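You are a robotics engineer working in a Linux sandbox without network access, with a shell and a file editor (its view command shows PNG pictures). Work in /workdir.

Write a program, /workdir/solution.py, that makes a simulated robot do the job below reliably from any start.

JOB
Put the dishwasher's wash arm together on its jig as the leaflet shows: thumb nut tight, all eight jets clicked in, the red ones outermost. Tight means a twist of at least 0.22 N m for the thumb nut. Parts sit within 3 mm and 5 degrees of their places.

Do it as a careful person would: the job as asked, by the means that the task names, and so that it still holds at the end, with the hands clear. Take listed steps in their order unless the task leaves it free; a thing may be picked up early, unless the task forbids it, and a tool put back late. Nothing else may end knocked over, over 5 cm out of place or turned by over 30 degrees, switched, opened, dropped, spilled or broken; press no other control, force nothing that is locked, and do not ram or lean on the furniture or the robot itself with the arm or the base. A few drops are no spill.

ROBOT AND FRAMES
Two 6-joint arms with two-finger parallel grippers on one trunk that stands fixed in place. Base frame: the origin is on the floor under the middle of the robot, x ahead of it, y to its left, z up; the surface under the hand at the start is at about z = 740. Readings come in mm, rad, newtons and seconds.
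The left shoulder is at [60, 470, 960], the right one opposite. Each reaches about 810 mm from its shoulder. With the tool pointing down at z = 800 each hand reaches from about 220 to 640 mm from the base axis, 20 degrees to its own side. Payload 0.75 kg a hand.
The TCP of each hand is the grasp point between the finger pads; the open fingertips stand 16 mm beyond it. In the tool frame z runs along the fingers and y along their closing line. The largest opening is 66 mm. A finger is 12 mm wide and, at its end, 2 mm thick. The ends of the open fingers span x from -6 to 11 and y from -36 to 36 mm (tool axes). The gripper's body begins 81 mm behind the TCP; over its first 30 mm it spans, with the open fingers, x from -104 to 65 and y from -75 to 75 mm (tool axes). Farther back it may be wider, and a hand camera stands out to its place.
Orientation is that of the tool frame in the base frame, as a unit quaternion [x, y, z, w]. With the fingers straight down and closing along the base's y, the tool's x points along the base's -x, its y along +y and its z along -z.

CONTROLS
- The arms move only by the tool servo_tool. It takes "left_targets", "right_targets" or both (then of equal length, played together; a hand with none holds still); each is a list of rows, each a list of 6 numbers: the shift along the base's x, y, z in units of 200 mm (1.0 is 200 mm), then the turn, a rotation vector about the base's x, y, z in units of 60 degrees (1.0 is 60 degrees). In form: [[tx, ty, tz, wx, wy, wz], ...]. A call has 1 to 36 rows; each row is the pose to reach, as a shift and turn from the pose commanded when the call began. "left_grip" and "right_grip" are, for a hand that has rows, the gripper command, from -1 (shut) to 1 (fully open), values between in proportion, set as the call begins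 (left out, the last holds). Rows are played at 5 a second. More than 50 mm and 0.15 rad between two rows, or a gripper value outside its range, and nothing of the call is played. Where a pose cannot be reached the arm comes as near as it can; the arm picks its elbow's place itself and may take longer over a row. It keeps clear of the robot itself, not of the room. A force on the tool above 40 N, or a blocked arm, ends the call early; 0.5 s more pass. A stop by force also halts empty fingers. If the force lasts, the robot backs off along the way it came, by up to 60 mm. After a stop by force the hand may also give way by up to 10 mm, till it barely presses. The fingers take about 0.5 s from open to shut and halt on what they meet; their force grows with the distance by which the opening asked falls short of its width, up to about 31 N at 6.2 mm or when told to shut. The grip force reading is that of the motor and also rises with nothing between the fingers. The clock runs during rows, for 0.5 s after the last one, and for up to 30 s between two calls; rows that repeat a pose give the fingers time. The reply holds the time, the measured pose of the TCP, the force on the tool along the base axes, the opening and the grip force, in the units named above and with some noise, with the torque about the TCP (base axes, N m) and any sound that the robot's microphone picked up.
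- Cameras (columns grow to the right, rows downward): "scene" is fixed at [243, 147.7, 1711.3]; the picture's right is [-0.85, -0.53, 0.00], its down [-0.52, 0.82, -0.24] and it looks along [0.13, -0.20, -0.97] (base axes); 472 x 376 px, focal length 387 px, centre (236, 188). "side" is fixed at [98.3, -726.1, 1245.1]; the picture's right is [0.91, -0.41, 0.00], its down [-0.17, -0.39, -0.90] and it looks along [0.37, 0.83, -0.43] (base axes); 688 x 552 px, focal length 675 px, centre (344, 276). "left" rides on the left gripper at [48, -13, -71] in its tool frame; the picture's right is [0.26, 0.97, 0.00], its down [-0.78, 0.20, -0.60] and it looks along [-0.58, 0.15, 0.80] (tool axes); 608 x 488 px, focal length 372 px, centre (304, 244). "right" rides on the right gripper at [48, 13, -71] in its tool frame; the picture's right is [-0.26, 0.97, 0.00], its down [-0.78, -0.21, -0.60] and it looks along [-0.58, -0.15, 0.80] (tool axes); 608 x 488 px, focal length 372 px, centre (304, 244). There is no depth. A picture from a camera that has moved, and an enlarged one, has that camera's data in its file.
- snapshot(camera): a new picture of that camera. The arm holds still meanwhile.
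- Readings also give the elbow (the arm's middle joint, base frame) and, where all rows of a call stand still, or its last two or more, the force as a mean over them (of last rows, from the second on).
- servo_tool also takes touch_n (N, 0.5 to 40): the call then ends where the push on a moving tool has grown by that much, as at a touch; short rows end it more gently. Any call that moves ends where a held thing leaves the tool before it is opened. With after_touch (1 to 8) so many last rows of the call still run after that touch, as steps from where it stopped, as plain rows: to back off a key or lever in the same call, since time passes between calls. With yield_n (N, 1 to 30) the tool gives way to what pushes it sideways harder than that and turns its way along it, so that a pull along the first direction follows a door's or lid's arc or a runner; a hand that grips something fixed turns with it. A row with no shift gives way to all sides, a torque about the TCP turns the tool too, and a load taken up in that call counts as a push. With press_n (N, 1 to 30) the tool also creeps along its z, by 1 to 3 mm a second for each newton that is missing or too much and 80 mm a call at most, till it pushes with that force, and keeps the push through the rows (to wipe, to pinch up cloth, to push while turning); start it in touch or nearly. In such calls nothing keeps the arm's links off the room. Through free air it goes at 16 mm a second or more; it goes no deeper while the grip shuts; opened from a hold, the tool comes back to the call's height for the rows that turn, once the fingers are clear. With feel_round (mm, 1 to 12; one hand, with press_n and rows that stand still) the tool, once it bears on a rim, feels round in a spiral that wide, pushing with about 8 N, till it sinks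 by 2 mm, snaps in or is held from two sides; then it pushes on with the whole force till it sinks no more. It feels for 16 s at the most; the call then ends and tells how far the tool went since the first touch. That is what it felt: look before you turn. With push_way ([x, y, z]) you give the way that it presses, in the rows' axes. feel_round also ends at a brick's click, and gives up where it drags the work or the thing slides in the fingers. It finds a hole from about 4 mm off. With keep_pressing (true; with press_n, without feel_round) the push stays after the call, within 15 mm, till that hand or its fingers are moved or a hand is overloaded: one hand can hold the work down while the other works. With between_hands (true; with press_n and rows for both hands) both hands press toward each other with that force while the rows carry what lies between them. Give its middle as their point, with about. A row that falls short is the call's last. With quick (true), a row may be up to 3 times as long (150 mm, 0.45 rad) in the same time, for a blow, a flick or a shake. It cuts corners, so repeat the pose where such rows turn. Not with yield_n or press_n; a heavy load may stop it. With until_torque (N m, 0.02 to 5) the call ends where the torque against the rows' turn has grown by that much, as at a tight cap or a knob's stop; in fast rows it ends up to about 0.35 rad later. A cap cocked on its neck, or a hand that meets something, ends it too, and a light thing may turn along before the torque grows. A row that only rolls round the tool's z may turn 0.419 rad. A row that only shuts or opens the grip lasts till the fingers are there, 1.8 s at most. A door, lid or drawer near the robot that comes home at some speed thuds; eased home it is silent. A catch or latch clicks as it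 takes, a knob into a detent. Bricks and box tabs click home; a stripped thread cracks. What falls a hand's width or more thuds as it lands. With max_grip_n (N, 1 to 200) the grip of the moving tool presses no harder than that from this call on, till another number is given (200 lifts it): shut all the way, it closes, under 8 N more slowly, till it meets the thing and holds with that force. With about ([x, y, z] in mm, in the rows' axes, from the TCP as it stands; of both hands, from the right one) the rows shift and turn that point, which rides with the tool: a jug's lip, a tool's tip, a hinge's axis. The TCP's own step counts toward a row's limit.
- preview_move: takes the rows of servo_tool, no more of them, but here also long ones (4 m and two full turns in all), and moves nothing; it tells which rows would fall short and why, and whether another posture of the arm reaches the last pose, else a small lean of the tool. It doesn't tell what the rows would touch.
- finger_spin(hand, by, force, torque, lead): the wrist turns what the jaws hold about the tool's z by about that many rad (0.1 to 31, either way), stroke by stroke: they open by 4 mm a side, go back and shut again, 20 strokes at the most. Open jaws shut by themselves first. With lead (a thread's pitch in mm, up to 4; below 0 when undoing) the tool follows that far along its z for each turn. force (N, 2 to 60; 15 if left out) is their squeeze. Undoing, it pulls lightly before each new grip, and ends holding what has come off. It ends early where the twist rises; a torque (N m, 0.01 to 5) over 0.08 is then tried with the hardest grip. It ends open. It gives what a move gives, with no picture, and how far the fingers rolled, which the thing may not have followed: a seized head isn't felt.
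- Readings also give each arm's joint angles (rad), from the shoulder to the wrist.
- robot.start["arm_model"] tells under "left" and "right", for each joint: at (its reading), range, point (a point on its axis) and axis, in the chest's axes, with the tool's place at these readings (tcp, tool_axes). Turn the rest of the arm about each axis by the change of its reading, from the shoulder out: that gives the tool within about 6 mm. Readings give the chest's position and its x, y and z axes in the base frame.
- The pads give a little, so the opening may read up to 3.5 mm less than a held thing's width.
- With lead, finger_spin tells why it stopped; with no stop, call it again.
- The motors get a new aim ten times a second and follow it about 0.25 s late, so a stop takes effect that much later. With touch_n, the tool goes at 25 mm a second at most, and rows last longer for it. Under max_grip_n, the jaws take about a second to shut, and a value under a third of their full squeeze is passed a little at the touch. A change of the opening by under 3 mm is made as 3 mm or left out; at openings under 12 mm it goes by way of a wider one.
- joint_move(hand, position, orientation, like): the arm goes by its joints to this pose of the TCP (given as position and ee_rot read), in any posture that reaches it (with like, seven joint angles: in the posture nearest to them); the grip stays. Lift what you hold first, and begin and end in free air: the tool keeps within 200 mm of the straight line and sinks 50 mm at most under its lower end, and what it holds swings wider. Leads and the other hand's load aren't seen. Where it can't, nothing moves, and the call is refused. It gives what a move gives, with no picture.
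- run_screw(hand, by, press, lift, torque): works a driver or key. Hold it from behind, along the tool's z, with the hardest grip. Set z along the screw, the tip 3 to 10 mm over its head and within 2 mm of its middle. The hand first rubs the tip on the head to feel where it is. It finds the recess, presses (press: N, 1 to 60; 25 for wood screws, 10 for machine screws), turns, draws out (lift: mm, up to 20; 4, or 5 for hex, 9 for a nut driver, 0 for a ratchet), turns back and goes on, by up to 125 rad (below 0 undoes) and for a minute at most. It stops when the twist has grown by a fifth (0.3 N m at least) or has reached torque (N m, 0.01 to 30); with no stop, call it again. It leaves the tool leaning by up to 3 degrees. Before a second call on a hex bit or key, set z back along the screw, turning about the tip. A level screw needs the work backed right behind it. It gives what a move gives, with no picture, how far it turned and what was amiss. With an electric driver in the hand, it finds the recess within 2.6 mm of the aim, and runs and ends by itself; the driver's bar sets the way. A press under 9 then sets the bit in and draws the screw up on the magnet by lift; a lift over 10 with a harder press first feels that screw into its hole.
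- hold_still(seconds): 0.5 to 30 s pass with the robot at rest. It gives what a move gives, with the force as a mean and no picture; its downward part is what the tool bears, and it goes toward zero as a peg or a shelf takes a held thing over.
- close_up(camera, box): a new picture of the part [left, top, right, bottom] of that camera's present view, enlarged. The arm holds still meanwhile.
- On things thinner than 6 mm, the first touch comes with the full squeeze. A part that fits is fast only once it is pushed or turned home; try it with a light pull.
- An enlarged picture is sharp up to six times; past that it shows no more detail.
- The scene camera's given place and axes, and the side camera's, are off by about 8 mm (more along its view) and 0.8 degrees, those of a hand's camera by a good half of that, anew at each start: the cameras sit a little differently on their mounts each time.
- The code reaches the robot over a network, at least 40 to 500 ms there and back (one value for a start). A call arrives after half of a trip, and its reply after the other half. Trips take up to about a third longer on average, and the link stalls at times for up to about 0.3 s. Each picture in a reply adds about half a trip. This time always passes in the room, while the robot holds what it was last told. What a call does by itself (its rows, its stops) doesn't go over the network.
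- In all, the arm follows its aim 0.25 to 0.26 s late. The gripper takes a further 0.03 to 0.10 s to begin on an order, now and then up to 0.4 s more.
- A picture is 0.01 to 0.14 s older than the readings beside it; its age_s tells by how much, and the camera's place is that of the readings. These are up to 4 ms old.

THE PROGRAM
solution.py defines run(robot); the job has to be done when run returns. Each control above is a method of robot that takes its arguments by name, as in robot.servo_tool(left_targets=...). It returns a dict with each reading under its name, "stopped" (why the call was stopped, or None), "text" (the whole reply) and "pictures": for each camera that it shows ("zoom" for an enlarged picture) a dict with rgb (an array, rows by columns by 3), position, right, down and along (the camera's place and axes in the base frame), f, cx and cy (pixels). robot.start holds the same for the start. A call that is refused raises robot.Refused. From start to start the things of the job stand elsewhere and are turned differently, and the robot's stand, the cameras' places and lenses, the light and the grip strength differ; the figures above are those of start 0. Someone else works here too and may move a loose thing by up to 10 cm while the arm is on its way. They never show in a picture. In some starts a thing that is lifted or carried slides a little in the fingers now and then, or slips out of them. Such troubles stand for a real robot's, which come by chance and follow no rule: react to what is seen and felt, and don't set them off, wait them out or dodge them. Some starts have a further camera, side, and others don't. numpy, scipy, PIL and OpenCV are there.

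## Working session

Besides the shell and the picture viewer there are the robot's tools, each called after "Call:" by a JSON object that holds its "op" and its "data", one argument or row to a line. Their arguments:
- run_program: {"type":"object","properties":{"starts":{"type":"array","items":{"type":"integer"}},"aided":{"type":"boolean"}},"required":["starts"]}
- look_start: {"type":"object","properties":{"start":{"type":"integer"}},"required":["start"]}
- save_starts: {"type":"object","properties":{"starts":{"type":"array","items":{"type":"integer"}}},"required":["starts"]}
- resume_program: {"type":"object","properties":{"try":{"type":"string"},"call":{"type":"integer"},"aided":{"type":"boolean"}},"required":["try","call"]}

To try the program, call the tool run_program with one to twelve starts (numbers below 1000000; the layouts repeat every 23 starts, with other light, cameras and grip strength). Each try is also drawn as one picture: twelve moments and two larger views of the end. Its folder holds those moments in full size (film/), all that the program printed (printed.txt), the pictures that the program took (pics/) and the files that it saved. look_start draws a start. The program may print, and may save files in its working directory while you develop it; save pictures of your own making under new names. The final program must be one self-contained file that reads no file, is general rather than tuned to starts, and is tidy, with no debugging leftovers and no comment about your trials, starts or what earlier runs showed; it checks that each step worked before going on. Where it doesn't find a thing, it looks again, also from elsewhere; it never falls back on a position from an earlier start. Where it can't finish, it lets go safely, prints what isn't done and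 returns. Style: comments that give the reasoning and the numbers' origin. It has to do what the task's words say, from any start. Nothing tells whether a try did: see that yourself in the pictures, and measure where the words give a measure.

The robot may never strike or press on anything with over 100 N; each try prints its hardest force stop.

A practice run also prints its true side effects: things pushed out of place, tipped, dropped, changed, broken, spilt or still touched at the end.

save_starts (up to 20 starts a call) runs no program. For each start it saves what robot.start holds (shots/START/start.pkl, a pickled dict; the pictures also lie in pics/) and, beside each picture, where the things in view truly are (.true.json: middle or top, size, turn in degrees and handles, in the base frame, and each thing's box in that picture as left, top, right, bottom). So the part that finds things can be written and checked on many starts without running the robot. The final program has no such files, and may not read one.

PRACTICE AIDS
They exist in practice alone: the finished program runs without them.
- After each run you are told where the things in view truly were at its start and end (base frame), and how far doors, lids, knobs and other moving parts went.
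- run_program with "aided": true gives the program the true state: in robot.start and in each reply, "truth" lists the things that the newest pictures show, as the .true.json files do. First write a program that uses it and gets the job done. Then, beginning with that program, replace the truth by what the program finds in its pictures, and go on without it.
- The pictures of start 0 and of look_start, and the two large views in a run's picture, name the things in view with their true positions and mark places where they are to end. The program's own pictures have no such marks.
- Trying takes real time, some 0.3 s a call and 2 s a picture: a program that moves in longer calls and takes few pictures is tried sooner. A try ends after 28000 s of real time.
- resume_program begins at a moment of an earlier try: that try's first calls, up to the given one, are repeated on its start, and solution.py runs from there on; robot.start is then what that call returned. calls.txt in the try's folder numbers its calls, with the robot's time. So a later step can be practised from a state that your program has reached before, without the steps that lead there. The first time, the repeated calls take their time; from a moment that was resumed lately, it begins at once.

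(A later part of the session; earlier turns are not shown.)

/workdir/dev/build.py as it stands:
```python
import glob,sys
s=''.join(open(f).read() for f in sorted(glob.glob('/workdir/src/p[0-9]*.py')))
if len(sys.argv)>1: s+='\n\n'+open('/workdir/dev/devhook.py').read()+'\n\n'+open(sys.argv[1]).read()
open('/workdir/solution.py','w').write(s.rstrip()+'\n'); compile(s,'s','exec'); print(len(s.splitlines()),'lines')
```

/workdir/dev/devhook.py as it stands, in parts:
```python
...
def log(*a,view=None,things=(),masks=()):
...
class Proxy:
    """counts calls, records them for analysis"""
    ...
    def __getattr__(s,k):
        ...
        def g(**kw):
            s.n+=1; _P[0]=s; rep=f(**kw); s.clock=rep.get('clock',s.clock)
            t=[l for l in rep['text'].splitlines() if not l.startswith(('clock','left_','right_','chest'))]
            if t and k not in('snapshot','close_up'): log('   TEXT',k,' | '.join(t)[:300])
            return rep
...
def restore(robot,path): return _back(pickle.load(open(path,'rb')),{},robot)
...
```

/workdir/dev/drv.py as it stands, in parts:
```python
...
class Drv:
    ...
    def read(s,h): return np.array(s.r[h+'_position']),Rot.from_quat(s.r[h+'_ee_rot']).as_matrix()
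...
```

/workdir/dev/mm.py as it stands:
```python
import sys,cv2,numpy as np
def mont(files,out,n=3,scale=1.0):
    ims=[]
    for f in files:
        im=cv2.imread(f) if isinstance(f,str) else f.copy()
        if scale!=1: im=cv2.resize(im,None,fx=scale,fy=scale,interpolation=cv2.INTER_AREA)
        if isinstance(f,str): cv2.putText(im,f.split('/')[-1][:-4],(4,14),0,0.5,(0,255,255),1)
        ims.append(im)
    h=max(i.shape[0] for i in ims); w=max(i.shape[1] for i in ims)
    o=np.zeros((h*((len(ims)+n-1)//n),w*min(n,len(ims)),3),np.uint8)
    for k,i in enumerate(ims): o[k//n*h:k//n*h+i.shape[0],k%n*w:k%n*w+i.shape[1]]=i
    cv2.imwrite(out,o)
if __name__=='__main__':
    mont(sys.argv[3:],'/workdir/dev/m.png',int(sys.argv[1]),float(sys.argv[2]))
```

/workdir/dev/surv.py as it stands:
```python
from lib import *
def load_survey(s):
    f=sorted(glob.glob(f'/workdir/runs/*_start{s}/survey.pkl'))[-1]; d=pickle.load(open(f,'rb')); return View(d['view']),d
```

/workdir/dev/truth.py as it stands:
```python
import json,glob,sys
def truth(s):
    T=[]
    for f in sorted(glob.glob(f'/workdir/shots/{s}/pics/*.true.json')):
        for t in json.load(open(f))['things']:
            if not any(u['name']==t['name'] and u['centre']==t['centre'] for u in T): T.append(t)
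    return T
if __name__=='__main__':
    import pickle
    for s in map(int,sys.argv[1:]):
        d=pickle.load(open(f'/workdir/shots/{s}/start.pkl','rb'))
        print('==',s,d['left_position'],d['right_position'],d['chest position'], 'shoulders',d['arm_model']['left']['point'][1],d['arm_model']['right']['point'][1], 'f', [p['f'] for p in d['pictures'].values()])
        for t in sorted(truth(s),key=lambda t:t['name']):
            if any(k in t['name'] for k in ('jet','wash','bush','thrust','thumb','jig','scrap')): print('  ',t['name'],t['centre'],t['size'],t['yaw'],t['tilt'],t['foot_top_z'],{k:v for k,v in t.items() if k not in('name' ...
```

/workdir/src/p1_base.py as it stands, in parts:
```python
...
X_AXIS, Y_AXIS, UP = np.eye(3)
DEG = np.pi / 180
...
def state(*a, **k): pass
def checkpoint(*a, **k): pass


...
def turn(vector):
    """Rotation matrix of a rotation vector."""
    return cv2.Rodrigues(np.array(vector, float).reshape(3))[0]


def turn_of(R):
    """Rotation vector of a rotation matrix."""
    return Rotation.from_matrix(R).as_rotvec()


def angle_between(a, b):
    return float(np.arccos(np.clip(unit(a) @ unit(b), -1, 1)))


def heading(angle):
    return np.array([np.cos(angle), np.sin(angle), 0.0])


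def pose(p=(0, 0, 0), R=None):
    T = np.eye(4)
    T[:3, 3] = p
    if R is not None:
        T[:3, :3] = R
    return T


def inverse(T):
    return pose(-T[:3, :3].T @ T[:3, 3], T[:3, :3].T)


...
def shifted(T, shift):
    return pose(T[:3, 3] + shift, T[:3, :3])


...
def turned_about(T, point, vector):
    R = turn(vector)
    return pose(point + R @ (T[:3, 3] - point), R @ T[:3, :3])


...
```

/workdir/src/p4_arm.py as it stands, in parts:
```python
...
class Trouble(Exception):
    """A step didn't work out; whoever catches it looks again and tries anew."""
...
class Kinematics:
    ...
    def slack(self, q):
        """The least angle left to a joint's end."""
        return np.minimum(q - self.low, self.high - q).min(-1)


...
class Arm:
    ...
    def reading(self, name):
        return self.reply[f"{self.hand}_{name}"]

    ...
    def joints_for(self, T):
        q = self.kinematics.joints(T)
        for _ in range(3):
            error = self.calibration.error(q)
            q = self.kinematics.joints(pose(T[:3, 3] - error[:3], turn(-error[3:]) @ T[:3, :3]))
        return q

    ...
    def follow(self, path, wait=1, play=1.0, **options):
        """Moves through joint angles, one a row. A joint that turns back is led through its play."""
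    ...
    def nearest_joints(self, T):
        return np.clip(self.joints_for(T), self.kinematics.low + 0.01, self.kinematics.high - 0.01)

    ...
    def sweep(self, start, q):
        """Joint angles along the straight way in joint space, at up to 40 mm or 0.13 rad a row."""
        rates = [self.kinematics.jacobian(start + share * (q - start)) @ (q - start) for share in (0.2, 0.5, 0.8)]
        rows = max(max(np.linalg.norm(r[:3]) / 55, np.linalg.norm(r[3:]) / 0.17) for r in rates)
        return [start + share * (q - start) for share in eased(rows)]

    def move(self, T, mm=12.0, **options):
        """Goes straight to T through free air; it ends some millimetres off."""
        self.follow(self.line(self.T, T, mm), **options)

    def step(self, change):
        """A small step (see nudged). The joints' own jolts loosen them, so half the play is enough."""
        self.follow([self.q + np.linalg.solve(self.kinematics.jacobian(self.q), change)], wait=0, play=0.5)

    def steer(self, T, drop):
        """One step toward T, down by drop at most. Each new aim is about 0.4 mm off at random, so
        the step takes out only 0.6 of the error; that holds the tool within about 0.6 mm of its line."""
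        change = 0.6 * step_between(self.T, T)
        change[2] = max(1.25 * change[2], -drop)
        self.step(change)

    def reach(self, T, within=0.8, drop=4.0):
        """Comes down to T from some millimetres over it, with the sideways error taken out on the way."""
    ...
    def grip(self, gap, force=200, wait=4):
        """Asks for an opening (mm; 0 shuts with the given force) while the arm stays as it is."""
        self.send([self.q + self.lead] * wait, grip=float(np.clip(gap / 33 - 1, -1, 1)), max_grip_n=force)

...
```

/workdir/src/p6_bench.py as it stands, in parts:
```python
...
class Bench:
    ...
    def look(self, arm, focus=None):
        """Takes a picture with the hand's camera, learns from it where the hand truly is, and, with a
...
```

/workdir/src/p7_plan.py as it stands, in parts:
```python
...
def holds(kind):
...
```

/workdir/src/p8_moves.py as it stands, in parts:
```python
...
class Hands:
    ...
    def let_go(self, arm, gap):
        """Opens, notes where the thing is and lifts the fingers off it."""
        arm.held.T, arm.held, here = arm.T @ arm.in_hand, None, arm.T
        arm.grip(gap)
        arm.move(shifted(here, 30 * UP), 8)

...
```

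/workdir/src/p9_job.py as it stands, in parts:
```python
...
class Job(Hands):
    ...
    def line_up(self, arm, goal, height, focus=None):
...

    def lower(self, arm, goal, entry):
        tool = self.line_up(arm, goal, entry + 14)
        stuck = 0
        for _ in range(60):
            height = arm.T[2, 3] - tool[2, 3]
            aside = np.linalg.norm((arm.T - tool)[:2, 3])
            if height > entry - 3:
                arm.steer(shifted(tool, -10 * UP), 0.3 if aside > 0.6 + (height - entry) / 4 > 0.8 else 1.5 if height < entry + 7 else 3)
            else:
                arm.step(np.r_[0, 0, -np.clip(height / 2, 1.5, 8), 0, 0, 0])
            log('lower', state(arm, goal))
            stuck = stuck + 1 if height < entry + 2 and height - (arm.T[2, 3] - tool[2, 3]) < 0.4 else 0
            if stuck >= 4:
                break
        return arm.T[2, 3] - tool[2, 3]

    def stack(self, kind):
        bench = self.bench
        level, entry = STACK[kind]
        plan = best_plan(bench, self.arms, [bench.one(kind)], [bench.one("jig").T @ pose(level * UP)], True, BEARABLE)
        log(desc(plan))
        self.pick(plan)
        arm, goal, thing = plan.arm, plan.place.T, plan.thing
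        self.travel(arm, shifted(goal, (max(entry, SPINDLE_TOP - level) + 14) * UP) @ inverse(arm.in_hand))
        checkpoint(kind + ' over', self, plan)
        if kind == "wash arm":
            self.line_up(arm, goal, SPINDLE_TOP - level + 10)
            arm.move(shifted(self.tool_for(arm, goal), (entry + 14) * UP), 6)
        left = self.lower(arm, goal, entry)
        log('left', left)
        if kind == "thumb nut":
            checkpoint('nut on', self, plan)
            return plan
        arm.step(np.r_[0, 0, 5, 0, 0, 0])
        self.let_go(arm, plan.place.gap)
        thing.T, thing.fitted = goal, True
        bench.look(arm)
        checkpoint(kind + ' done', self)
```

Call:
{"op": "run_program", "data": {
  "starts": [0]
}}

```text
start 0: the program ran to its end; ended at 357 s after 249 calls; force stops 0; side effects: arm thrust is still touched; arm nut is still touched; picture: runs/012_start0/film.png
truly, at the start (base frame, mm): bearing bush middle [457.0, -252.0, 758.0], turned -45.0 degrees; wash arm middle [554.0, -67.0, 755.0], turned -92.0 degrees; thrust ring middle [356.0, -177.0, 747.0], turned 94.0 degrees; thumb nut middle [362.0, -240.0, 750.0], turned -140.0 degrees; blue jet middle [426.0, 111.0, 750.0], turned 167.0 degrees; blue jet middle [387.0, -91.0, 750.0], turned 94.0 degrees; blue jet middle [460.0, -135.0, 756.0], turned -19.0 degrees; red jet middle [467.0, 152.0, 750.0], turned 12.0 degrees; blue jet middle [251.0, 144.0, 748.0], turned -174.0 degrees; blue jet middle [360.0, 181.0, 750.0], turned 163.0 degrees; blue jet middle [328.0, -112.0, 750.0], turned -147.0 degrees; red jet middle [335.0, -64.0, 750.0], turned 75.0 degrees; jet drainer middle [345.0, 60.0, 749.0], turned -90.0 degrees; scrap tray middle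 [385.0, 300.0, 756.0], turned -90.0 degrees; knurled nut middle [475.0, 445.0, 890.0], turned -90.0 degrees; spray guard middle [475.0, 445.0, 872.0], turned -90.0 degrees
truly, at the end (base frame, mm): bearing bush middle [470.0, -60.0, 788.0], turned -120.0 degrees; wash arm middle [470.0, -60.0, 794.0], turned -90.0 degrees; thrust ring middle [470.0, -60.0, 814.0], turned 136.0 degrees; thumb nut middle [470.0, -60.0, 837.0], turned 91.0 degrees; blue jet middle [426.0, 111.0, 750.0], turned 167.0 degrees; blue jet middle [387.0, -91.0, 750.0], turned 94.0 degrees; blue jet middle [460.0, -135.0, 756.0], turned -19.0 degrees; red jet middle [467.0, 152.0, 750.0], turned 12.0 degrees; blue jet middle [251.0, 144.0, 748.0], turned -174.0 degrees; blue jet middle [360.0, 181.0, 750.0], turned 163.0 degrees; blue jet middle [328.0, -112.0, 750.0], turned -147.0 degrees; red jet middle [335.0, -64.0, 750.0], turned 75.0 degrees; jet drainer middle [345.0, 60.0, 749.0], turned -90.0 degrees; wash arm leaflet middle [787.0, -47.0, 873.0], turned -90.0 degrees; scrap tray middle [385.0, 300.0, 756.0], turned -90.0 degrees
```

```bash
cd /workdir
sed -n '10,200p' runs/012_start0/log.txt | cut -c1-175 | sed 's/  */ /g' | grep -v '^ *[0-9]* *#0.. look .* score 0.[789]' | head -150
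```

```text
 25 TEXT servo_tool left joints allow a turn about the tool's z of: [2.967, -2.967]
 26 TEXT servo_tool left joints allow a turn about the tool's z of: [2.967, -2.967]
 27 mount left [0.26, 0.67, 0.16, 0.19, 0.25] [-2.82 -3.71 0.01 -0.01 0.52 0.1 ]
 30 TEXT servo_tool left joints allow a turn about the tool's z of: [2.793, -3.316]
 32 TEXT servo_tool left joints allow a turn about the tool's z of: [3.142, -2.793]
 36 TEXT servo_tool left joints allow a turn about the tool's z of: [2.967, -2.967]
 36 TEXT servo_tool left joints allow a turn about the tool's z of: [2.967, -2.967]
 39 TEXT servo_tool right joints allow a turn about the tool's z of: [2.967, -2.967]
 40 TEXT servo_tool right joints allow a turn about the tool's z of: [2.967, -2.967]
 42 TEXT servo_tool right joints allow a turn about the tool's z of: [2.967, -2.967]
 43 TEXT servo_tool right joints allow a turn about the tool's z of: [2.967, -2.967]
 45 TEXT servo_tool right joints allow a turn about the tool's z of: [2.967, -2.967]
 46 mount right [0.49, 0.73, 0.96, 0.29, 0.28] [ 0.67 -2.01 4.6 0.06 0.97 -0.29]
 49 TEXT servo_tool right joints allow a turn about the tool's z of: [2.967, -2.967]
 53 TEXT servo_tool right joints allow a turn about the tool's z of: [2.967, -2.967]
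 53 CHECKPOINT calibrated call 47 clock 72.30
 54 bush [ 452. -275. 741.] r[1.6: 0.6 l10 g14 > 0.9 l10 g14]
 55 TEXT servo_tool right joints allow a turn about the tool's z of: [2.967, -2.967]
 58 TEXT servo_tool right joints allow a turn about the tool's z of: [1.92, -4.014]
 61 TEXT servo_tool right joints allow a turn about the tool's z of: [1.047, -4.887]
 63 TEXT servo_tool right joints allow a turn about the tool's z of: [1.222, -4.887]
 65 TEXT servo_tool right joints allow a turn about the tool's z of: [1.222, -4.887]
 66 TEXT servo_tool right joints allow a turn about the tool's z of: [1.222, -4.887]
 66 TEXT servo_tool right joints allow a turn about the tool's z of: [1.222, -4.887]
 67 TEXT servo_tool right joints allow a turn about the tool's z of: [1.222, -4.887]
 67 TEXT servo_tool right joints allow a turn about the tool's z of: [1.222, -4.887]
 68 TEXT servo_tool right joints allow a turn about the tool's z of: [1.222, -4.887]
 68 reach 5 [-0.62 -0.31 -0. -0.04 0.07 0.25]
 70 TEXT servo_tool right joints allow a turn about the tool's z of: [1.222, -4.887]
 70 gripped 16.60 31.30
 72 TEXT servo_tool right joints allow a turn about the tool's z of: [1.222, -4.887]
 73 #009 held bush [0.91] [ 0.45 0.03 0.56 -0.12 0.11 -0.01]
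 78 TEXT servo_tool right joints allow a turn about the tool's z of: [1.745, -4.189]
 83 TEXT servo_tool right joints allow a turn about the tool's z of: [3.316, -2.618]
 88 TEXT servo_tool right joints allow a turn about the tool's z of: [4.887, -1.047]
 93 TEXT servo_tool right joints allow a turn about the tool's z of: [5.585, -0.349]
 93 CHECKPOINT bush over call 66 clock 116.30
 94 #011 held bush [0.81] [ 0.02 -0.03 -0.04 0.07 0.03 0.03]
 94 line up [ 2.46 -2.17 -4.23 -0.12 -1.13 -0. ]
 95 TEXT servo_tool right joints allow a turn about the tool's z of: [5.585, -0.349]
 96 #013 held bush [0.84] [ 0.01 0.01 -0.08 -0.01 -0.05 0.03]
 96 line up [ 0.19 -0.72 2.24 0.03 -0.26 -0. ]
 97 TEXT servo_tool right joints allow a turn about the tool's z of: [5.585, -0.524]
 97 lower off [-0.72 0.71 70.93] tilt 0.2 F [ 3.7 4.1 -0.1] M [-0.04 0.09 -0.03] lead [ -2. -36. 26. -1. -46. -2.]
 98 TEXT servo_tool right joints allow a turn about the tool's z of: [5.585, -0.524]
 98 lower off [ 0.77 -1.06 67.82] tilt 0.4 F [3.4 3.9 0.6] M [-0.07 0.07 0. ] lead [ -2. -36. 23. 7. -44. -4.]
 99 TEXT servo_tool right joints allow a turn about the tool's z of: [5.585, -0.524]
 99 lower off [-0.43 -0.34 67.75] tilt 0.1 F [2.5 1.7 0.4] M [-0.1 0.01 0. ] lead [ -3. -33. 25. 8. -48. -5.]
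 100 TEXT servo_tool right joints allow a turn about the tool's z of: [5.585, -0.524]
 100 lower off [ 0.43 0.67 67.5 ] tilt 0.3 F [2.6 1.7 1.7] M [-0.09 0.07 -0.03] lead [ -6. -17. 23. 9. -43. -6.]
 101 TEXT servo_tool right joints allow a turn about the tool's z of: [5.585, -0.524]
 101 lower off [ 0.35 0.39 65.11] tilt 0.4 F [2.3 1.8 0.6] M [-0.05 0.05 0.02] lead [ -6. -15. 16. 10. -34. -7.]
 102 TEXT servo_tool right joints allow a turn about the tool's z of: [5.585, -0.524]
 102 lower off [ 0.45 0.29 64.88] tilt 0.3 F [-2.3 -2.8 1. ] M [ 0.01 -0.08 0.04] lead [ -6. -12. 8. 11. -30. -7.]
 103 TEXT servo_tool right joints allow a turn about the tool's z of: [5.585, -0.349]
 103 lower off [-1.43 -0.1 65.93] tilt 0.2 F [-5. -5.1 -1.1] M [ 0.07 -0.08 0. ] lead [ -6. -8. 10. 6. -41. -3.]
 103 TEXT servo_tool right joints allow a turn about the tool's z of: [5.585, -0.524]
 103 lower off [ 1.33 0.22 66. ] tilt 0.3 F [-0.9 -1.2 0.1] M [-0.07 0.02 -0.01] lead [ -5. -6. 12. 5. -39. 2.]
 105 TEXT servo_tool right joints allow a turn about the tool's z of: [5.585, -0.524]
 105 lower off [ 1.32 -0.26 64.78] tilt 0.2 F [-0.3 -2. -0.7] M [ 0.04 0.01 -0.01] lead [ -1. -6. 19. 7. -39. -5.]
 105 TEXT servo_tool right joints allow a turn about the tool's z of: [5.585, -0.524]
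 105 lower off [ 0.92 0.02 64.57] tilt 0.2 F [0.3 0.1 0.4] M [ 0.01 0. -0.01] lead [ -2. -5. 21. 9. -40. -7.]
 106 TEXT servo_tool right joints allow a turn about the tool's z of: [5.585, -0.524]
 106 lower off [ 0.4 0.2 63.75] tilt 0.1 F [0.2 1.2 1. ] M [-0.05 0.09 -0.01] lead [ -2. -5. 23. 10. -43. -8.]
 107 TEXT servo_tool right joints allow a turn about the tool's z of: [5.585, -0.524]
 107 lower off [-0.55 -0.45 60.83] tilt 0.1 F [1.2 2.3 0.9] M [-0.09 0.07 -0.02] lead [ -3. -4. 16. 11. -38. -10.]
 108 TEXT servo_tool right joints allow a turn about the tool's z of: [5.585, -0.349]
 108 lower off [-0.88 0.51 60.47] tilt 0.2 F [0.5 0.7 1. ] M [-0.1 -0.01 0.01] lead [ -6. -1. 14. 7. -37. -9.]
 109 TEXT servo_tool right joints allow a turn about the tool's z of: [5.585, -0.349]
 109 lower off [-0.66 -0.27 57.06] tilt 0.3 F [-4.9 -4.4 -0.6] M [ 0.05 -0.12 -0.02] lead [ -5. -6. 11. 6. -41. -4.]
 110 TEXT servo_tool right joints allow a turn about the tool's z of: [5.585, -0.524]
 110 lower off [-0.29 0.22 51.38] tilt 0.2 F [0.1 0.8 1.4] M [-0.05 0.1 0. ] lead [ -5. -1. 15. 4. -38. -2.]
 112 TEXT servo_tool right joints allow a turn about the tool's z of: [5.585, -0.524]
 112 lower off [ 0.07 0.15 43.61] tilt 0.1 F [-0.1 1.6 0.9] M [-0.05 0.07 -0.03] lead [ -5. -2. 18. 5. -40. -1.]
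 113 TEXT servo_tool right joints allow a turn about the tool's z of: [5.585, -0.524]
 113 lower off [-0.22 -0.08 36.45] tilt 0.2 F [1.5 2.1 1.9] M [-0.06 0.06 0. ] lead [ -4. 2. 13. 4. -37. -2.]
 114 TEXT servo_tool right joints allow a turn about the tool's z of: [5.585, -0.524]
 114 lower off [-0.36 -0.15 28.25] tilt 0.1 F [1.7 2.7 0.4] M [-0.04 0.06 -0.01] lead [ -5. 2. 13. 5. -37. -0.]
 115 TEXT servo_tool right joints allow a turn about the tool's z of: [5.585, -0.524]
 115 lower off [-0.24 -0.12 20.45] tilt 0.1 F [1. 0.9 1. ] M [-0.07 0.11 0. ] lead [ -5. 0. 17. 4. -40. -4.]
 116 TEXT servo_tool right joints allow a turn about the tool's z of: [5.585, -0.524]
 116 lower off [-0.18 -0.08 13.06] tilt 0.2 F [1.1 0.9 1.3] M [-0.07 0.05 -0.01] lead [ -5. 2. 15. 4. -39. -2.]
 118 TEXT servo_tool right joints allow a turn about the tool's z of: [5.585, -0.524]
 118 lower off [-0.33 -0.25 6.14] tilt 0.1 F [0.5 1. 1.3] M [-0.04 0.09 0.02] lead [ -5. 1. 16. 5. -40. -2.]
 119 TEXT servo_tool right joints allow a turn about the tool's z of: [5.585, -0.524]
 119 lower off [-0.13 0.02 2.4 ] tilt 0.2 F [1.2 1.3 1.6] M [-0.09 0.03 -0.02] lead [ -5. -0. 16. 4. -37. -3.]
 119 TEXT servo_tool right joints allow a turn about the tool's z of: [5.585, -0.524]
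 119 lower off [-0.29 0.04 0.77] tilt 0.2 F [2.1 2.4 1.5] M [-0.09 0.09 -0.02] lead [ -5. -0. 16. 4. -37. -2.]
 120 TEXT servo_tool right joints allow a turn about the tool's z of: [5.585, -0.524]
 120 lower off [-0.26 -0. 0.28] tilt 0.2 F [1.1 1.9 5.5] M [-0.11 0.11 -0.02] lead [ -6. 2. 15. 6. -38. -4.]
 121 TEXT servo_tool right joints allow a turn about the tool's z of: [5.585, -0.524]
 121 lower off [-0.16 -0.11 0.19] tilt 0.2 F [-1.5 0. 7.8] M [-0.2 0.14 -0.04] lead [ -5. 4. 16. 5. -41. -3.]
 122 TEXT servo_tool right joints allow a turn about the tool's z of: [5.585, -0.524]
 122 lower off [-0.05 0.01 0.09] tilt 0.2 F [-1.1 -0.1 9.4] M [-0.21 0.14 -0.08] lead [ -5. 6. 17. 5. -43. -4.]
 124 TEXT servo_tool right joints allow a turn about the tool's z of: [5.585, -0.524]
 124 lower off [0.48 0.34 0.1 ] tilt 0.4 F [-1.9 -0.9 8.1] M [-0.23 0.13 -0.04] lead [ -6. 8. 17. 7. -43. -3.]
 125 TEXT servo_tool right joints allow a turn about the tool's z of: [5.585, -0.524]
 125 lower off [0.58 0.43 0.02] tilt 0.4 F [-2.3 -1.3 15. ] M [-0.16 0.12 -0.05] lead [ -6. 10. 18. 7. -46. -3.]
 125 left -0.02
 126 TEXT servo_tool right joints allow a turn about the tool's z of: [5.585, -0.524]
 127 TEXT servo_tool right joints allow a turn about the tool's z of: [5.585, -0.524]
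 129 TEXT servo_tool right joints allow a turn about the tool's z of: [5.585, -0.524]
 129 CHECKPOINT bush done call 101 clock 149.80
 130 wash arm [551. -90. 741.] r[2.8: 1.4 l25 g14 > 0.8 l25 g14]
 131 TEXT servo_tool right joints allow a turn about the tool's z of: [5.585, -0.524]
 134 TEXT servo_tool right joints allow a turn about the tool's z of: [4.363, -1.571]
 137 TEXT servo_tool right joints allow a turn about the tool's z of: [2.967, -2.967]
 139 TEXT servo_tool right joints allow a turn about the tool's z of: [1.222, -4.712]
 141 TEXT servo_tool right joints allow a turn about the tool's z of: [0.698, -5.236]
 143 TEXT servo_tool right joints allow a turn about the tool's z of: [0.698, -5.236]
 144 TEXT servo_tool right joints allow a turn about the tool's z of: [0.698, -5.236]
 144 TEXT servo_tool right joints allow a turn about the tool's z of: [0.698, -5.236]
 145 TEXT servo_tool right joints allow a turn about the tool's z of: [0.698, -5.236]
 146 TEXT servo_tool right joints allow a turn about the tool's z of: [0.698, -5.236]
 146 TEXT servo_tool right joints allow a turn about the tool's z of: [0.698, -5.236]
 147 TEXT servo_tool right joints allow a turn about the tool's z of: [0.698, -5.236]
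 147 TEXT servo_tool right joints allow a turn about the tool's z of: [0.698, -5.236]
 148 TEXT servo_tool right joints allow a turn about the tool's z of: [0.698, -5.236]
 149 TEXT servo_tool right joints allow a turn about the tool's z of: [0.698, -5.236]
 149 TEXT servo_tool right joints allow a turn about the tool's z of: [0.698, -5.236]
 150 TEXT servo_tool right joints allow a turn about the tool's z of: [0.698, -5.236]
 150 TEXT servo_tool right joints allow a turn about the tool's z of: [0.698, -5.236]
 150 reach 11 [ 1.41 0.34 3. 0.23 -0.36 0.02]
 152 TEXT servo_tool right joints allow a turn about the tool's z of: [0.698, -5.236]
 152 gripped 30.20 31.30
 155 TEXT servo_tool right joints allow a turn about the tool's z of: [0.698, -5.236]
 156 #016 held wash arm [0.91] [-0.97 -0.1 1.32 0.66 0.06 0.45]
 160 TEXT servo_tool right joints allow a turn about the tool's z of: [0.698, -5.411]
 160 CHECKPOINT wash arm over call 124 clock 192.90
 161 #018 held wash arm [0.86] [-0.02 -0. 0.05 -0.07 -0.04 -0.05]
 161 line up [ -3.67 -2.24 -21.85 -0.86 1.19 0.32]
 163 TEXT servo_tool right joints allow a turn about the tool's z of: [0.698, -5.411]
 163 #020 held wash arm [0.89] [-0.01 0. -0. 0.03 0.02 0.03]
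 163 line up [ 0.12 -0.88 -0.81 -0.1 0.15 -0.06]
 166 TEXT servo_tool right joints allow a turn about the tool's z of: [0.698, -5.411]
 168 #022 held wash arm [0.91] [ 0.01 -0. -0.03 0.06 0. 0.04]
 168 line up [ 1.02 -0.17 -0.93 -0.02 0.23 -0.07]
 169 TEXT servo_tool right joints allow a turn about the tool's z of: [0.698, -5.411]
 169 lower off [-1.9 -1.28 34.24] tilt 0.5 F [-3.7 -3.3 -2.2] M [ 0.01 -0.05 0.01] lead [-10. 5. -17. 38. -7. -32.]
 170 TEXT servo_tool right joints allow a turn about the tool's z of: [0.698, -5.411]
 170 lower off [-0.93 -0.55 32.37] tilt 0.2 F [-0.8 -0.9 -2. ] M [-0.06 0.05 0.03] lead [-10. 7. -11. 38. -10. -31.]
 171 TEXT servo_tool right joints allow a turn about the tool's z of: [0.698, -5.411]
 171 lower off [-0.42 -0.48 30.67] tilt 0.2 F [-0.4 -0.1 -0.9] M [-0.07 0.1 0.04] lead [-10. 6. -10. 39. -12. -31.]
 172 TEXT servo_tool right joints allow a turn about the tool's z of: [0.698, -5.411]
 172 lower off [ 1.2 0.11 29.72] tilt 0.2 F [ 0. 0.3 -2. ] M [-0.06 0.05 0.03] lead [ -8. 5. -8. 37. -9. -31.]
 173 TEXT servo_tool right joints allow a turn about the tool's z of: [0.698, -5.236]
 173 lower off [ 1.01 -0.34 28.3 ] tilt 0.1 F [ 0.6 0.4 -0.9] M [-0.08 0.06 0.06] lead [ -5. 5. -6. 38. -11. -35.]
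 174 TEXT servo_tool right joints allow a turn about the tool's z of: [0.698, -5.236]
 174 lower off [ 0.51 0.02 27.82] tilt 0.2 F [-0.4 0.4 -1.3] M [-0.09 0.09 0.07] lead [ -4. 6. -6. 36. -13. -36.]
 175 TEXT servo_tool right joints allow a turn about the tool's z of: [0.698, -5.236]
```

```bash
cd /workdir; sed -i "s/if not l.startswith(('clock','left_','right_','chest'))\]/if not l.startswith(('clock','left_','right_','chest')) and 'joints allow' not in l]/" dev/devhook.py
cat > dev/L <<'E'
#!/bin/bash
# show a log tersely: dev/L run [from [to]]
f=$(ls -d /workdir/runs/$1* | tail -1)/log.txt
grep -v 'joints allow' $f | sed 's/  */ /g; s/\[ /[/g; s/ \]/]/g' | sed -n "${2:-1},${3:-\$}p" | cut -c1-200
E
chmod +x dev/L; dev/L 012 | awk '$1>=175' | sed 's/ lead.*//; s/ M \[.*//' | grep -v 'score 0.[789]'; python3 dev/mm.py 3 0.8 runs/012_start0/o/0{12,21,23,28,34,35}.jpg
```

```text
 175 lower off [0.86 0.44 27.04] tilt 0.2 F [0. -0.5 -1.4]
 176 lower off [0.41 0.47 26.22] tilt 0.2 F [0.7 0.3 -2.]
 177 lower off [0.13 0.35 25.71] tilt 0.2 F [1.8 0.4 -1.5]
 178 lower off [0.05 0.01 24.48] tilt 0.2 F [1.2 1. -0.4]
 179 lower off [-0.89 -0.58 20.75] tilt 0.3 F [-0.7 -0.7 -1.7]
 181 lower off [-0.44 0.02 15.54] tilt 0.2 F [0.8 0.9 -0.6]
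 182 lower off [-0.87 -0.6 7.38] tilt 0.2 F [1.9 1.7 -0.3]
 184 lower off [-0.95 -0.86 3.38] tilt 0.1 F [1. 1.2 1.3]
 186 lower off [-0.96 -0.77 3.28] tilt 0.1 F [-0.8 -1.2 4.]
 187 lower off [-0.37 -0.18 2.86] tilt 0.2 F [-0.5 -0.9 2.8]
 189 lower off [-0.12 0.21 2.47] tilt 0.3 F [-1. -0.6 3.3]
 190 lower off [-0.03 0.41 1.39] tilt 0.4 F [-1.3 -0.9 3.5]
 192 lower off [0.12 0.52 0.96] tilt 0.4 F [-3.5 -3. 6.3]
 193 lower off [0.13 1.01 0.61] tilt 0.5 F [-1.4 -2.8 7.6]
 195 lower off [0.21 1.26 0.43] tilt 0.6 F [-3.2 -3.8 7.5]
 197 lower off [0.31 1.35 0.21] tilt 0.6 F [-3.5 -4.9 9.6]
 199 lower off [0.45 1.41 0.12] tilt 0.7 F [-4.1 -5.8 12.5]
 199 left -0.01
 206 CHECKPOINT wash arm done call 156 clock 225.50
 206 thrust ring [351. -199. 741.] r[1.5: 0.6 l10 g14 > 0.8 l10 g14]
 221 reach 4 [0.36 -0.1 -0.3 -0.07 0.07 -0.06]
 223 gripped 30.20 30.40
 226 #025 held thrust ring [0.87] [0.53 0.03 -0.17 -0.24 3.39 -0.09]
 233 CHECKPOINT thrust ring over call 172 clock 260.00
 233 #027 held thrust ring [0.87] [-0.04 0.04 0.04 -0.22 -0.28 -0.08]
 233 line up [-2.53 1.27 0.24 1.48 0.86 -0.01]
 236 #029 held thrust ring [0.86] [-0.01 -0.02 0.03 0.02 -0.02 0.04]
 236 line up [-0.76 0.75 6.2 0.17 -0.34 0.]
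 237 lower off [1.18 -0.26 33.51] tilt 0.2 F [3.2 3.7 -0.5]
 238 lower off [1.42 0.14 31.45] tilt 0.2 F [4.2 4.1 0.4]
 239 lower off [1.06 0.27 30.94] tilt 0.2 F [4.8 4.5 -0.5]
 240 lower off [-0.51 -0.61 27.43] tilt 0.1 F [4.7 5.1 -0.3]
 241 lower off [-1.12 -1.13 24.13] tilt 0.1 F [3.8 3.5 0.]
 242 lower off [0.26 -0.05 26.65] tilt 0.3 F [0.4 -0.7 0.1]
 243 lower off [0.57 0.46 26.78] tilt 0.4 F [-1.9 -2.5 -1.2]
 245 lower off [0.56 0.74 26.6] tilt 0.4 F [-1.1 -2.3 -0.1]
 246 lower off [-0.56 0.12 26.66] tilt 0.1 F [-4.4 -4. -0.7]
 246 left 26.66
 250 CHECKPOINT thrust ring done call 188 clock 275.70
 251 thumb nut [357. -263. 741.] r[1.5: 0.6 l10 g14 > 0.8 l10 g14]
 267 reach 9 [0.4 0.05 0.58 -0.03 -0.26 -0.04]
 268 gripped 32.60 31.20
 271 #032 held thumb nut [0.98] [0.67 0.22 0.41 -0.4 2.31 -0.09]
 285 CHECKPOINT thumb nut over call 209 clock 319.60
 286 #034 held thumb nut [0.93] [0.17 -0.04 -0.16 0.11 0.37 0.01]
 286 line up [3.23 -0.8 -0.06 1.46 -1.15 0.01]
 288 #036 held thumb nut [0.94] [-0. -0.06 0.03 0.24 0.12 0.01]
 288 line up [1.77 1.27 9. 0.23 -0.63 0.]
 289 lower off [-0.99 -1.72 18.64] tilt 0.4 F [3.8 3. -1.8]
 290 lower off [-0.16 -1.08 15.77] tilt 0.1 F [-0.3 0. -1.8]
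 291 lower off [1.55 1.06 19.36] tilt 0.5 F [2.8 1.5 -0.8]
 292 lower off [1.72 1.55 18.87] tilt 0.7 F [2.8 2.5 -1.]
 293 lower off [0.77 0.15 18.12] tilt 0.4 F [0.1 0.7 -1.8]
 294 lower off [-0.49 -0.86 18.07] tilt 0.1 F [-2.9 -3.6 -2.]
 295 lower off [0.2 -0.1 19.49] tilt 0.1 F [-4.5 -4.1 -0.5]
 296 lower off [0.82 0.79 19.12] tilt 0.4 F [3. 3. 0.1]
 296 lower off [0.14 0.52 18.71] tilt 0.2 F [-2.4 -3. -0.9]
 297 lower off [-0.27 0.84 18.52] tilt 0.2 F [-1.3 -0.6 -0.6]
 298 lower off [0.03 0.41 18.41] tilt 0.2 F [-0.4 -1.2 -0.2]
 299 lower off [-0.23 0. 18.2] tilt 0.2 F [-1.3 -1.4 -1.2]
 300 lower off [0.37 -0.57 16.49] tilt 0.1 F [1.2 0.6 0.9]
 301 lower off [0.68 -0.43 15.88] tilt 0.0 F [-1.3 -1.9 0.]
 302 lower off [0.96 0.32 15.22] tilt 0.2 F [0.3 -1. -0.2]
 303 lower off [0.38 0.52 13.29] tilt 0.2 F [1.2 1.8 0.8]
 304 lower off [-0.62 0.15 12.28] tilt 0.0 F [-1.6 -2.4 0.1]
 305 lower off [-0.49 0.01 12.17] tilt 0.1 F [0.3 -1.4 3.]
 306 lower off [-0.02 -0.42 9.35] tilt 0.2 F [-1.4 -1.2 1.]
 307 lower off [0.08 -0.42 9.36] tilt 0.2 F [-2.4 -3.9 6.2]
 308 lower off [0.29 -0.32 9.17] tilt 0.2 F [-6.2 -5.4 13.2]
 309 lower off [0.88 -0.1 8.1] tilt 0.5 F [-6.5 -6.5 19.3]
 310 lower off [1.57 0.46 7.34] tilt 0.8 F [-7.5 -6.7 21.4]
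 311 lower off [1.99 0.34 6.37] tilt 1.0 F [-7.5 -7.2 21.3]
 312 lower off [2.1 0.44 6.17] tilt 1.0 F [-9.2 -7.3 24.1]
 314 lower off [2.88 0.78 4.14] tilt 1.5 F [-7.4 -8. 19.7]
 315 lower off [3.67 1.05 2.75] tilt 1.7 F [-4.6 -5.6 18.7]
 316 lower off [4.55 1.23 0.18] tilt 1.9 F [-3.3 -4.4 17.3]
 317 lower off [4.77 1.15 -0.6] tilt 1.9 F [-2.3 -3.4 17.]
 318 lower off [5.38 1.5 -1.67] tilt 2.0 F [-2.2 -4.2 16.4]
 319 lower off [5.95 1.45 -3.49] tilt 2.1 F [-2.3 -4. 17.1]
 320 lower off [5.99 1.58 -4.47] tilt 2.2 F [-1.9 -1.5 16.7]
 323 lower off [6.43 1.79 -8.75] tilt 2.1 F [-0.2 -1.4 16.9]
 326 lower off [6.47 1.83 -8.75] tilt 2.2 F [-0.9 -2.2 17.4]
 328 lower off [6.46 1.82 -8.85] tilt 2.2 F [-1.9 -3.6 18.6]
 330 lower off [6.68 1.94 -9.23] tilt 2.3 F [-1.7 -2.8 23.8]
 332 lower off [6.7 1.95 -9.34] tilt 2.3 F [-3.1 -2.8 25.4]
 332 left -9.58
 332 CHECKPOINT nut on call 249 clock 356.90
```

View /workdir/dev/m.png

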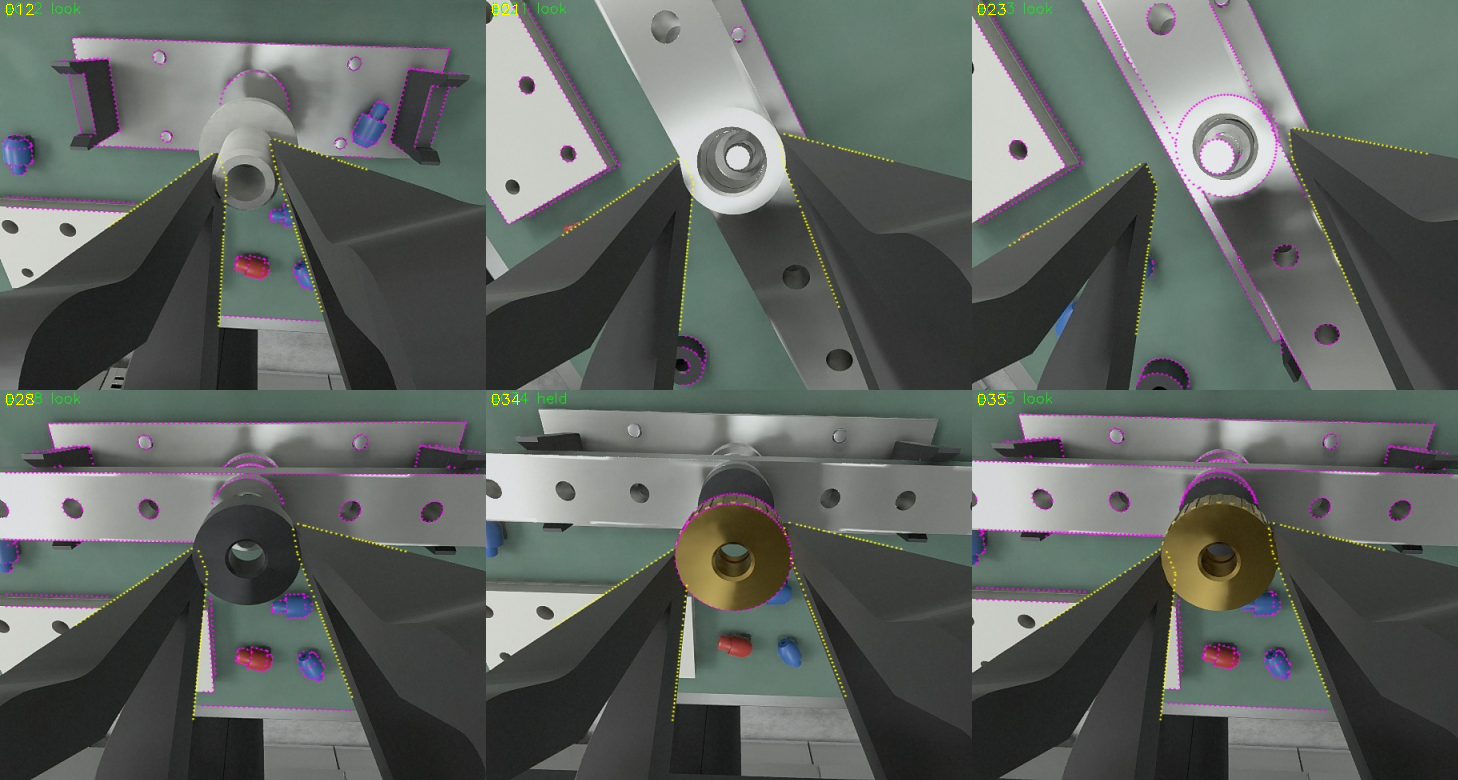

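```bash
cd /workdir
python3 - <<'E'
p='/workdir/src/p9_job.py'; s=open(p).read()
a=s.index("    def lower("); b=s.index("    def stack(")
s=s[:a]+'''    def lower(self, arm, goal, entry, focus=None):
        """Lowers the held thing into its fit, which begins entry mm over the goal, till it bears on something.

        Returns how high over the goal that is."""
        tool, on_rim = self.line_up(arm, goal, entry + 14, focus), 0
        for _ in range(80):
            height, push = arm.T[2, 3] - tool[2, 3], arm.reading("wrist_force")[2]
            aside = np.linalg.norm((arm.T - tool)[:2, 3])
            if height < entry - 2.5:
                if push > 5.5:
                    return height
                arm.step(np.r_[0, 0, -np.clip(height / 2, 1.5, 8), 0, 0, 0])
            elif push > 4.5 and height < entry + 3:
                # It stands on the rim: slide to the middle, and then round it in growing circles.
                on_rim += 1
                if on_rim > 20:
                    break
                arm.steer(shifted(tool, 0.15 * max(on_rim - 3, 0) * heading(on_rim) + (height + (push - 6) / 2) * UP), 1)
            else:
                arm.steer(shifted(tool, -10 * UP), 0.5 if aside > 0.6 + (height - entry) / 4 > 0.8 else 1.5 if height < entry + 7 else 3)
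            log('lower', on_rim, state(arm, goal))
        raise Trouble(f"the {arm.held.kind} doesn't find its way in")

'''+s[b:]
open(p,'w').write(s)
E
cat > dev/e9.py <<'E'
def stroke_plan(H,arm,nutT):
    best=None
    for hold in holds('thumb nut'):
        az=np.arange(0,720,5)*DEG
        tools=np.array([nutT@pose(R=turn(-a*UP))@inverse(hold.in_hand) for a in az[:72]])
        q=np.array([arm.joints_for(T) for T in tools]); q=np.vstack([q,q]); ok=arm.kinematics.slack(q)>0.08
        n=0
        for i in range(144):
            n=n+1 if ok[i] and (n==0 or np.abs(q[i]-q[i-1]).max()<.25) else 0
            sc=min(n,40)-8*hold.cost
            if best is None or sc>best[0]: best=(sc,hold,az[i-min(n,40)+1],min(n,40))
    return best
def run(robot):
    H,plan=restore(robot,'/workdir/runs/012_start0/cp209.pkl'); B=H.bench; arm=plan.arm; goal=plan.place.T; nut=plan.thing
    left=H.lower(arm,goal,13.3); log('left',left)
    checkpoint('nut on',H,plan)
    axis=goal[:3,3]
    def stroke(angle,**kw):
        T=arm.T; n=int(abs(angle)/.13)+1
        path=[arm.nearest_joints(turned_about(T,axis,-angle*(k+1)/n*UP)) for k in range(n)]
        try: arm.follow(path,**kw)
        except Trouble as e: log('STOP',e)
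        return turn_of(arm.T[:3,:3]@T[:3,:3].T)[2]
    def twist(): return float(np.array(arm.reading('moment'))@arm.T[:3,2])
    log('q',arm.q)
    r=stroke(.25); log('first',r,'tw',twist(),state(arm,goal))
    H.let_go(arm,48)
    nut.T=shifted(goal,left*UP); nut.fitted=False
    sc,hold,a0,n=stroke_plan(H,arm,nut.T); log('stroke plan',sc,hold.cost,a0,n)
    base=nut.T.copy(); sweep=(n-1)*5*DEG
    for i in range(14):
        tool=pose(np.r_[axis[:2],nut.p[2]],base[:3,:3])@pose(R=turn(-a0*UP))@inverse(hold.in_hand)
        arm.follow(arm.sweep(arm.q,arm.nearest_joints(shifted(tool,20*UP))))
        B.look(arm,nut); log('nut',nut.p-goal[:3,3],angle_between(nut.axis,UP)/DEG)
        arm.reach(tool,1.2)
        arm.grip(0); log('gripped',arm.gap,arm.reading('grasp_force'),'tw',twist(),state(arm))
        for k in range(2):
            r=stroke(sweep/2,until_torque=.25); log('stroke',i,r,'tw',twist(),arm.T[:3,3]-tool[:3,3],state(arm))
        here=arm.T; arm.grip(48); arm.move(shifted(here,20*UP),8)
E
python3 dev/build.py dev/e9.py
```

```text
1571 lines
```

Call:
{"op": "resume_program", "data": {
  "try": "012_start0",
  "call": 209
}}

```text
start 0: the program ran to its end; ended at 788 s after 288 calls; force stops 0; side effects: none; picture: runs/013_start0/film.png
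truly, at the start (base frame, mm): bearing bush middle [457.0, -252.0, 758.0], turned -45.0 degrees; wash arm middle [554.0, -67.0, 755.0], turned -92.0 degrees; thrust ring middle [356.0, -177.0, 747.0], turned 94.0 degrees; thumb nut middle [362.0, -240.0, 750.0], turned -140.0 degrees; blue jet middle [426.0, 111.0, 750.0], turned 167.0 degrees; blue jet middle [387.0, -91.0, 750.0], turned 94.0 degrees; blue jet middle [460.0, -135.0, 756.0], turned -19.0 degrees; red jet middle [467.0, 152.0, 750.0], turned 12.0 degrees; blue jet middle [251.0, 144.0, 748.0], turned -174.0 degrees; blue jet middle [360.0, 181.0, 750.0], turned 163.0 degrees; blue jet middle [328.0, -112.0, 750.0], turned -147.0 degrees; red jet middle [335.0, -64.0, 750.0], turned 75.0 degrees; jet drainer middle [345.0, 60.0, 749.0], turned -90.0 degrees; scrap tray middle [385.0, 300.0, 756.0], turned -90.0 degrees; knurled nut middle [475.0, 445.0, 890.0], turned -90.0 degrees; spray guard middle [475.0, 445.0, 872.0], turned -90.0 degrees
truly, at the end (base frame, mm): bearing bush middle [470.0, -60.0, 788.0], turned -120.0 degrees; wash arm middle [470.0, -60.0, 793.0], turned -90.0 degrees; thrust ring middle [470.0, -60.0, 813.0], turned 135.0 degrees; thumb nut middle [470.0, -60.0, 828.0], turned 98.0 degrees; blue jet middle [426.0, 111.0, 750.0], turned 167.0 degrees; blue jet middle [387.0, -91.0, 750.0], turned 94.0 degrees; blue jet middle [460.0, -135.0, 756.0], turned -19.0 degrees; red jet middle [467.0, 152.0, 750.0], turned 12.0 degrees; blue jet middle [251.0, 144.0, 748.0], turned -174.0 degrees; blue jet middle [360.0, 181.0, 750.0], turned 163.0 degrees; blue jet middle [328.0, -112.0, 750.0], turned -147.0 degrees; red jet middle [335.0, -64.0, 750.0], turned 75.0 degrees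; jet drainer middle [345.0, 60.0, 749.0], turned -90.0 degrees; wash arm leaflet middle [787.0, -47.0, 873.0], turned -90.0 degrees; scrap tray middle [385.0, 300.0, 756.0], turned -90.0 degrees
```

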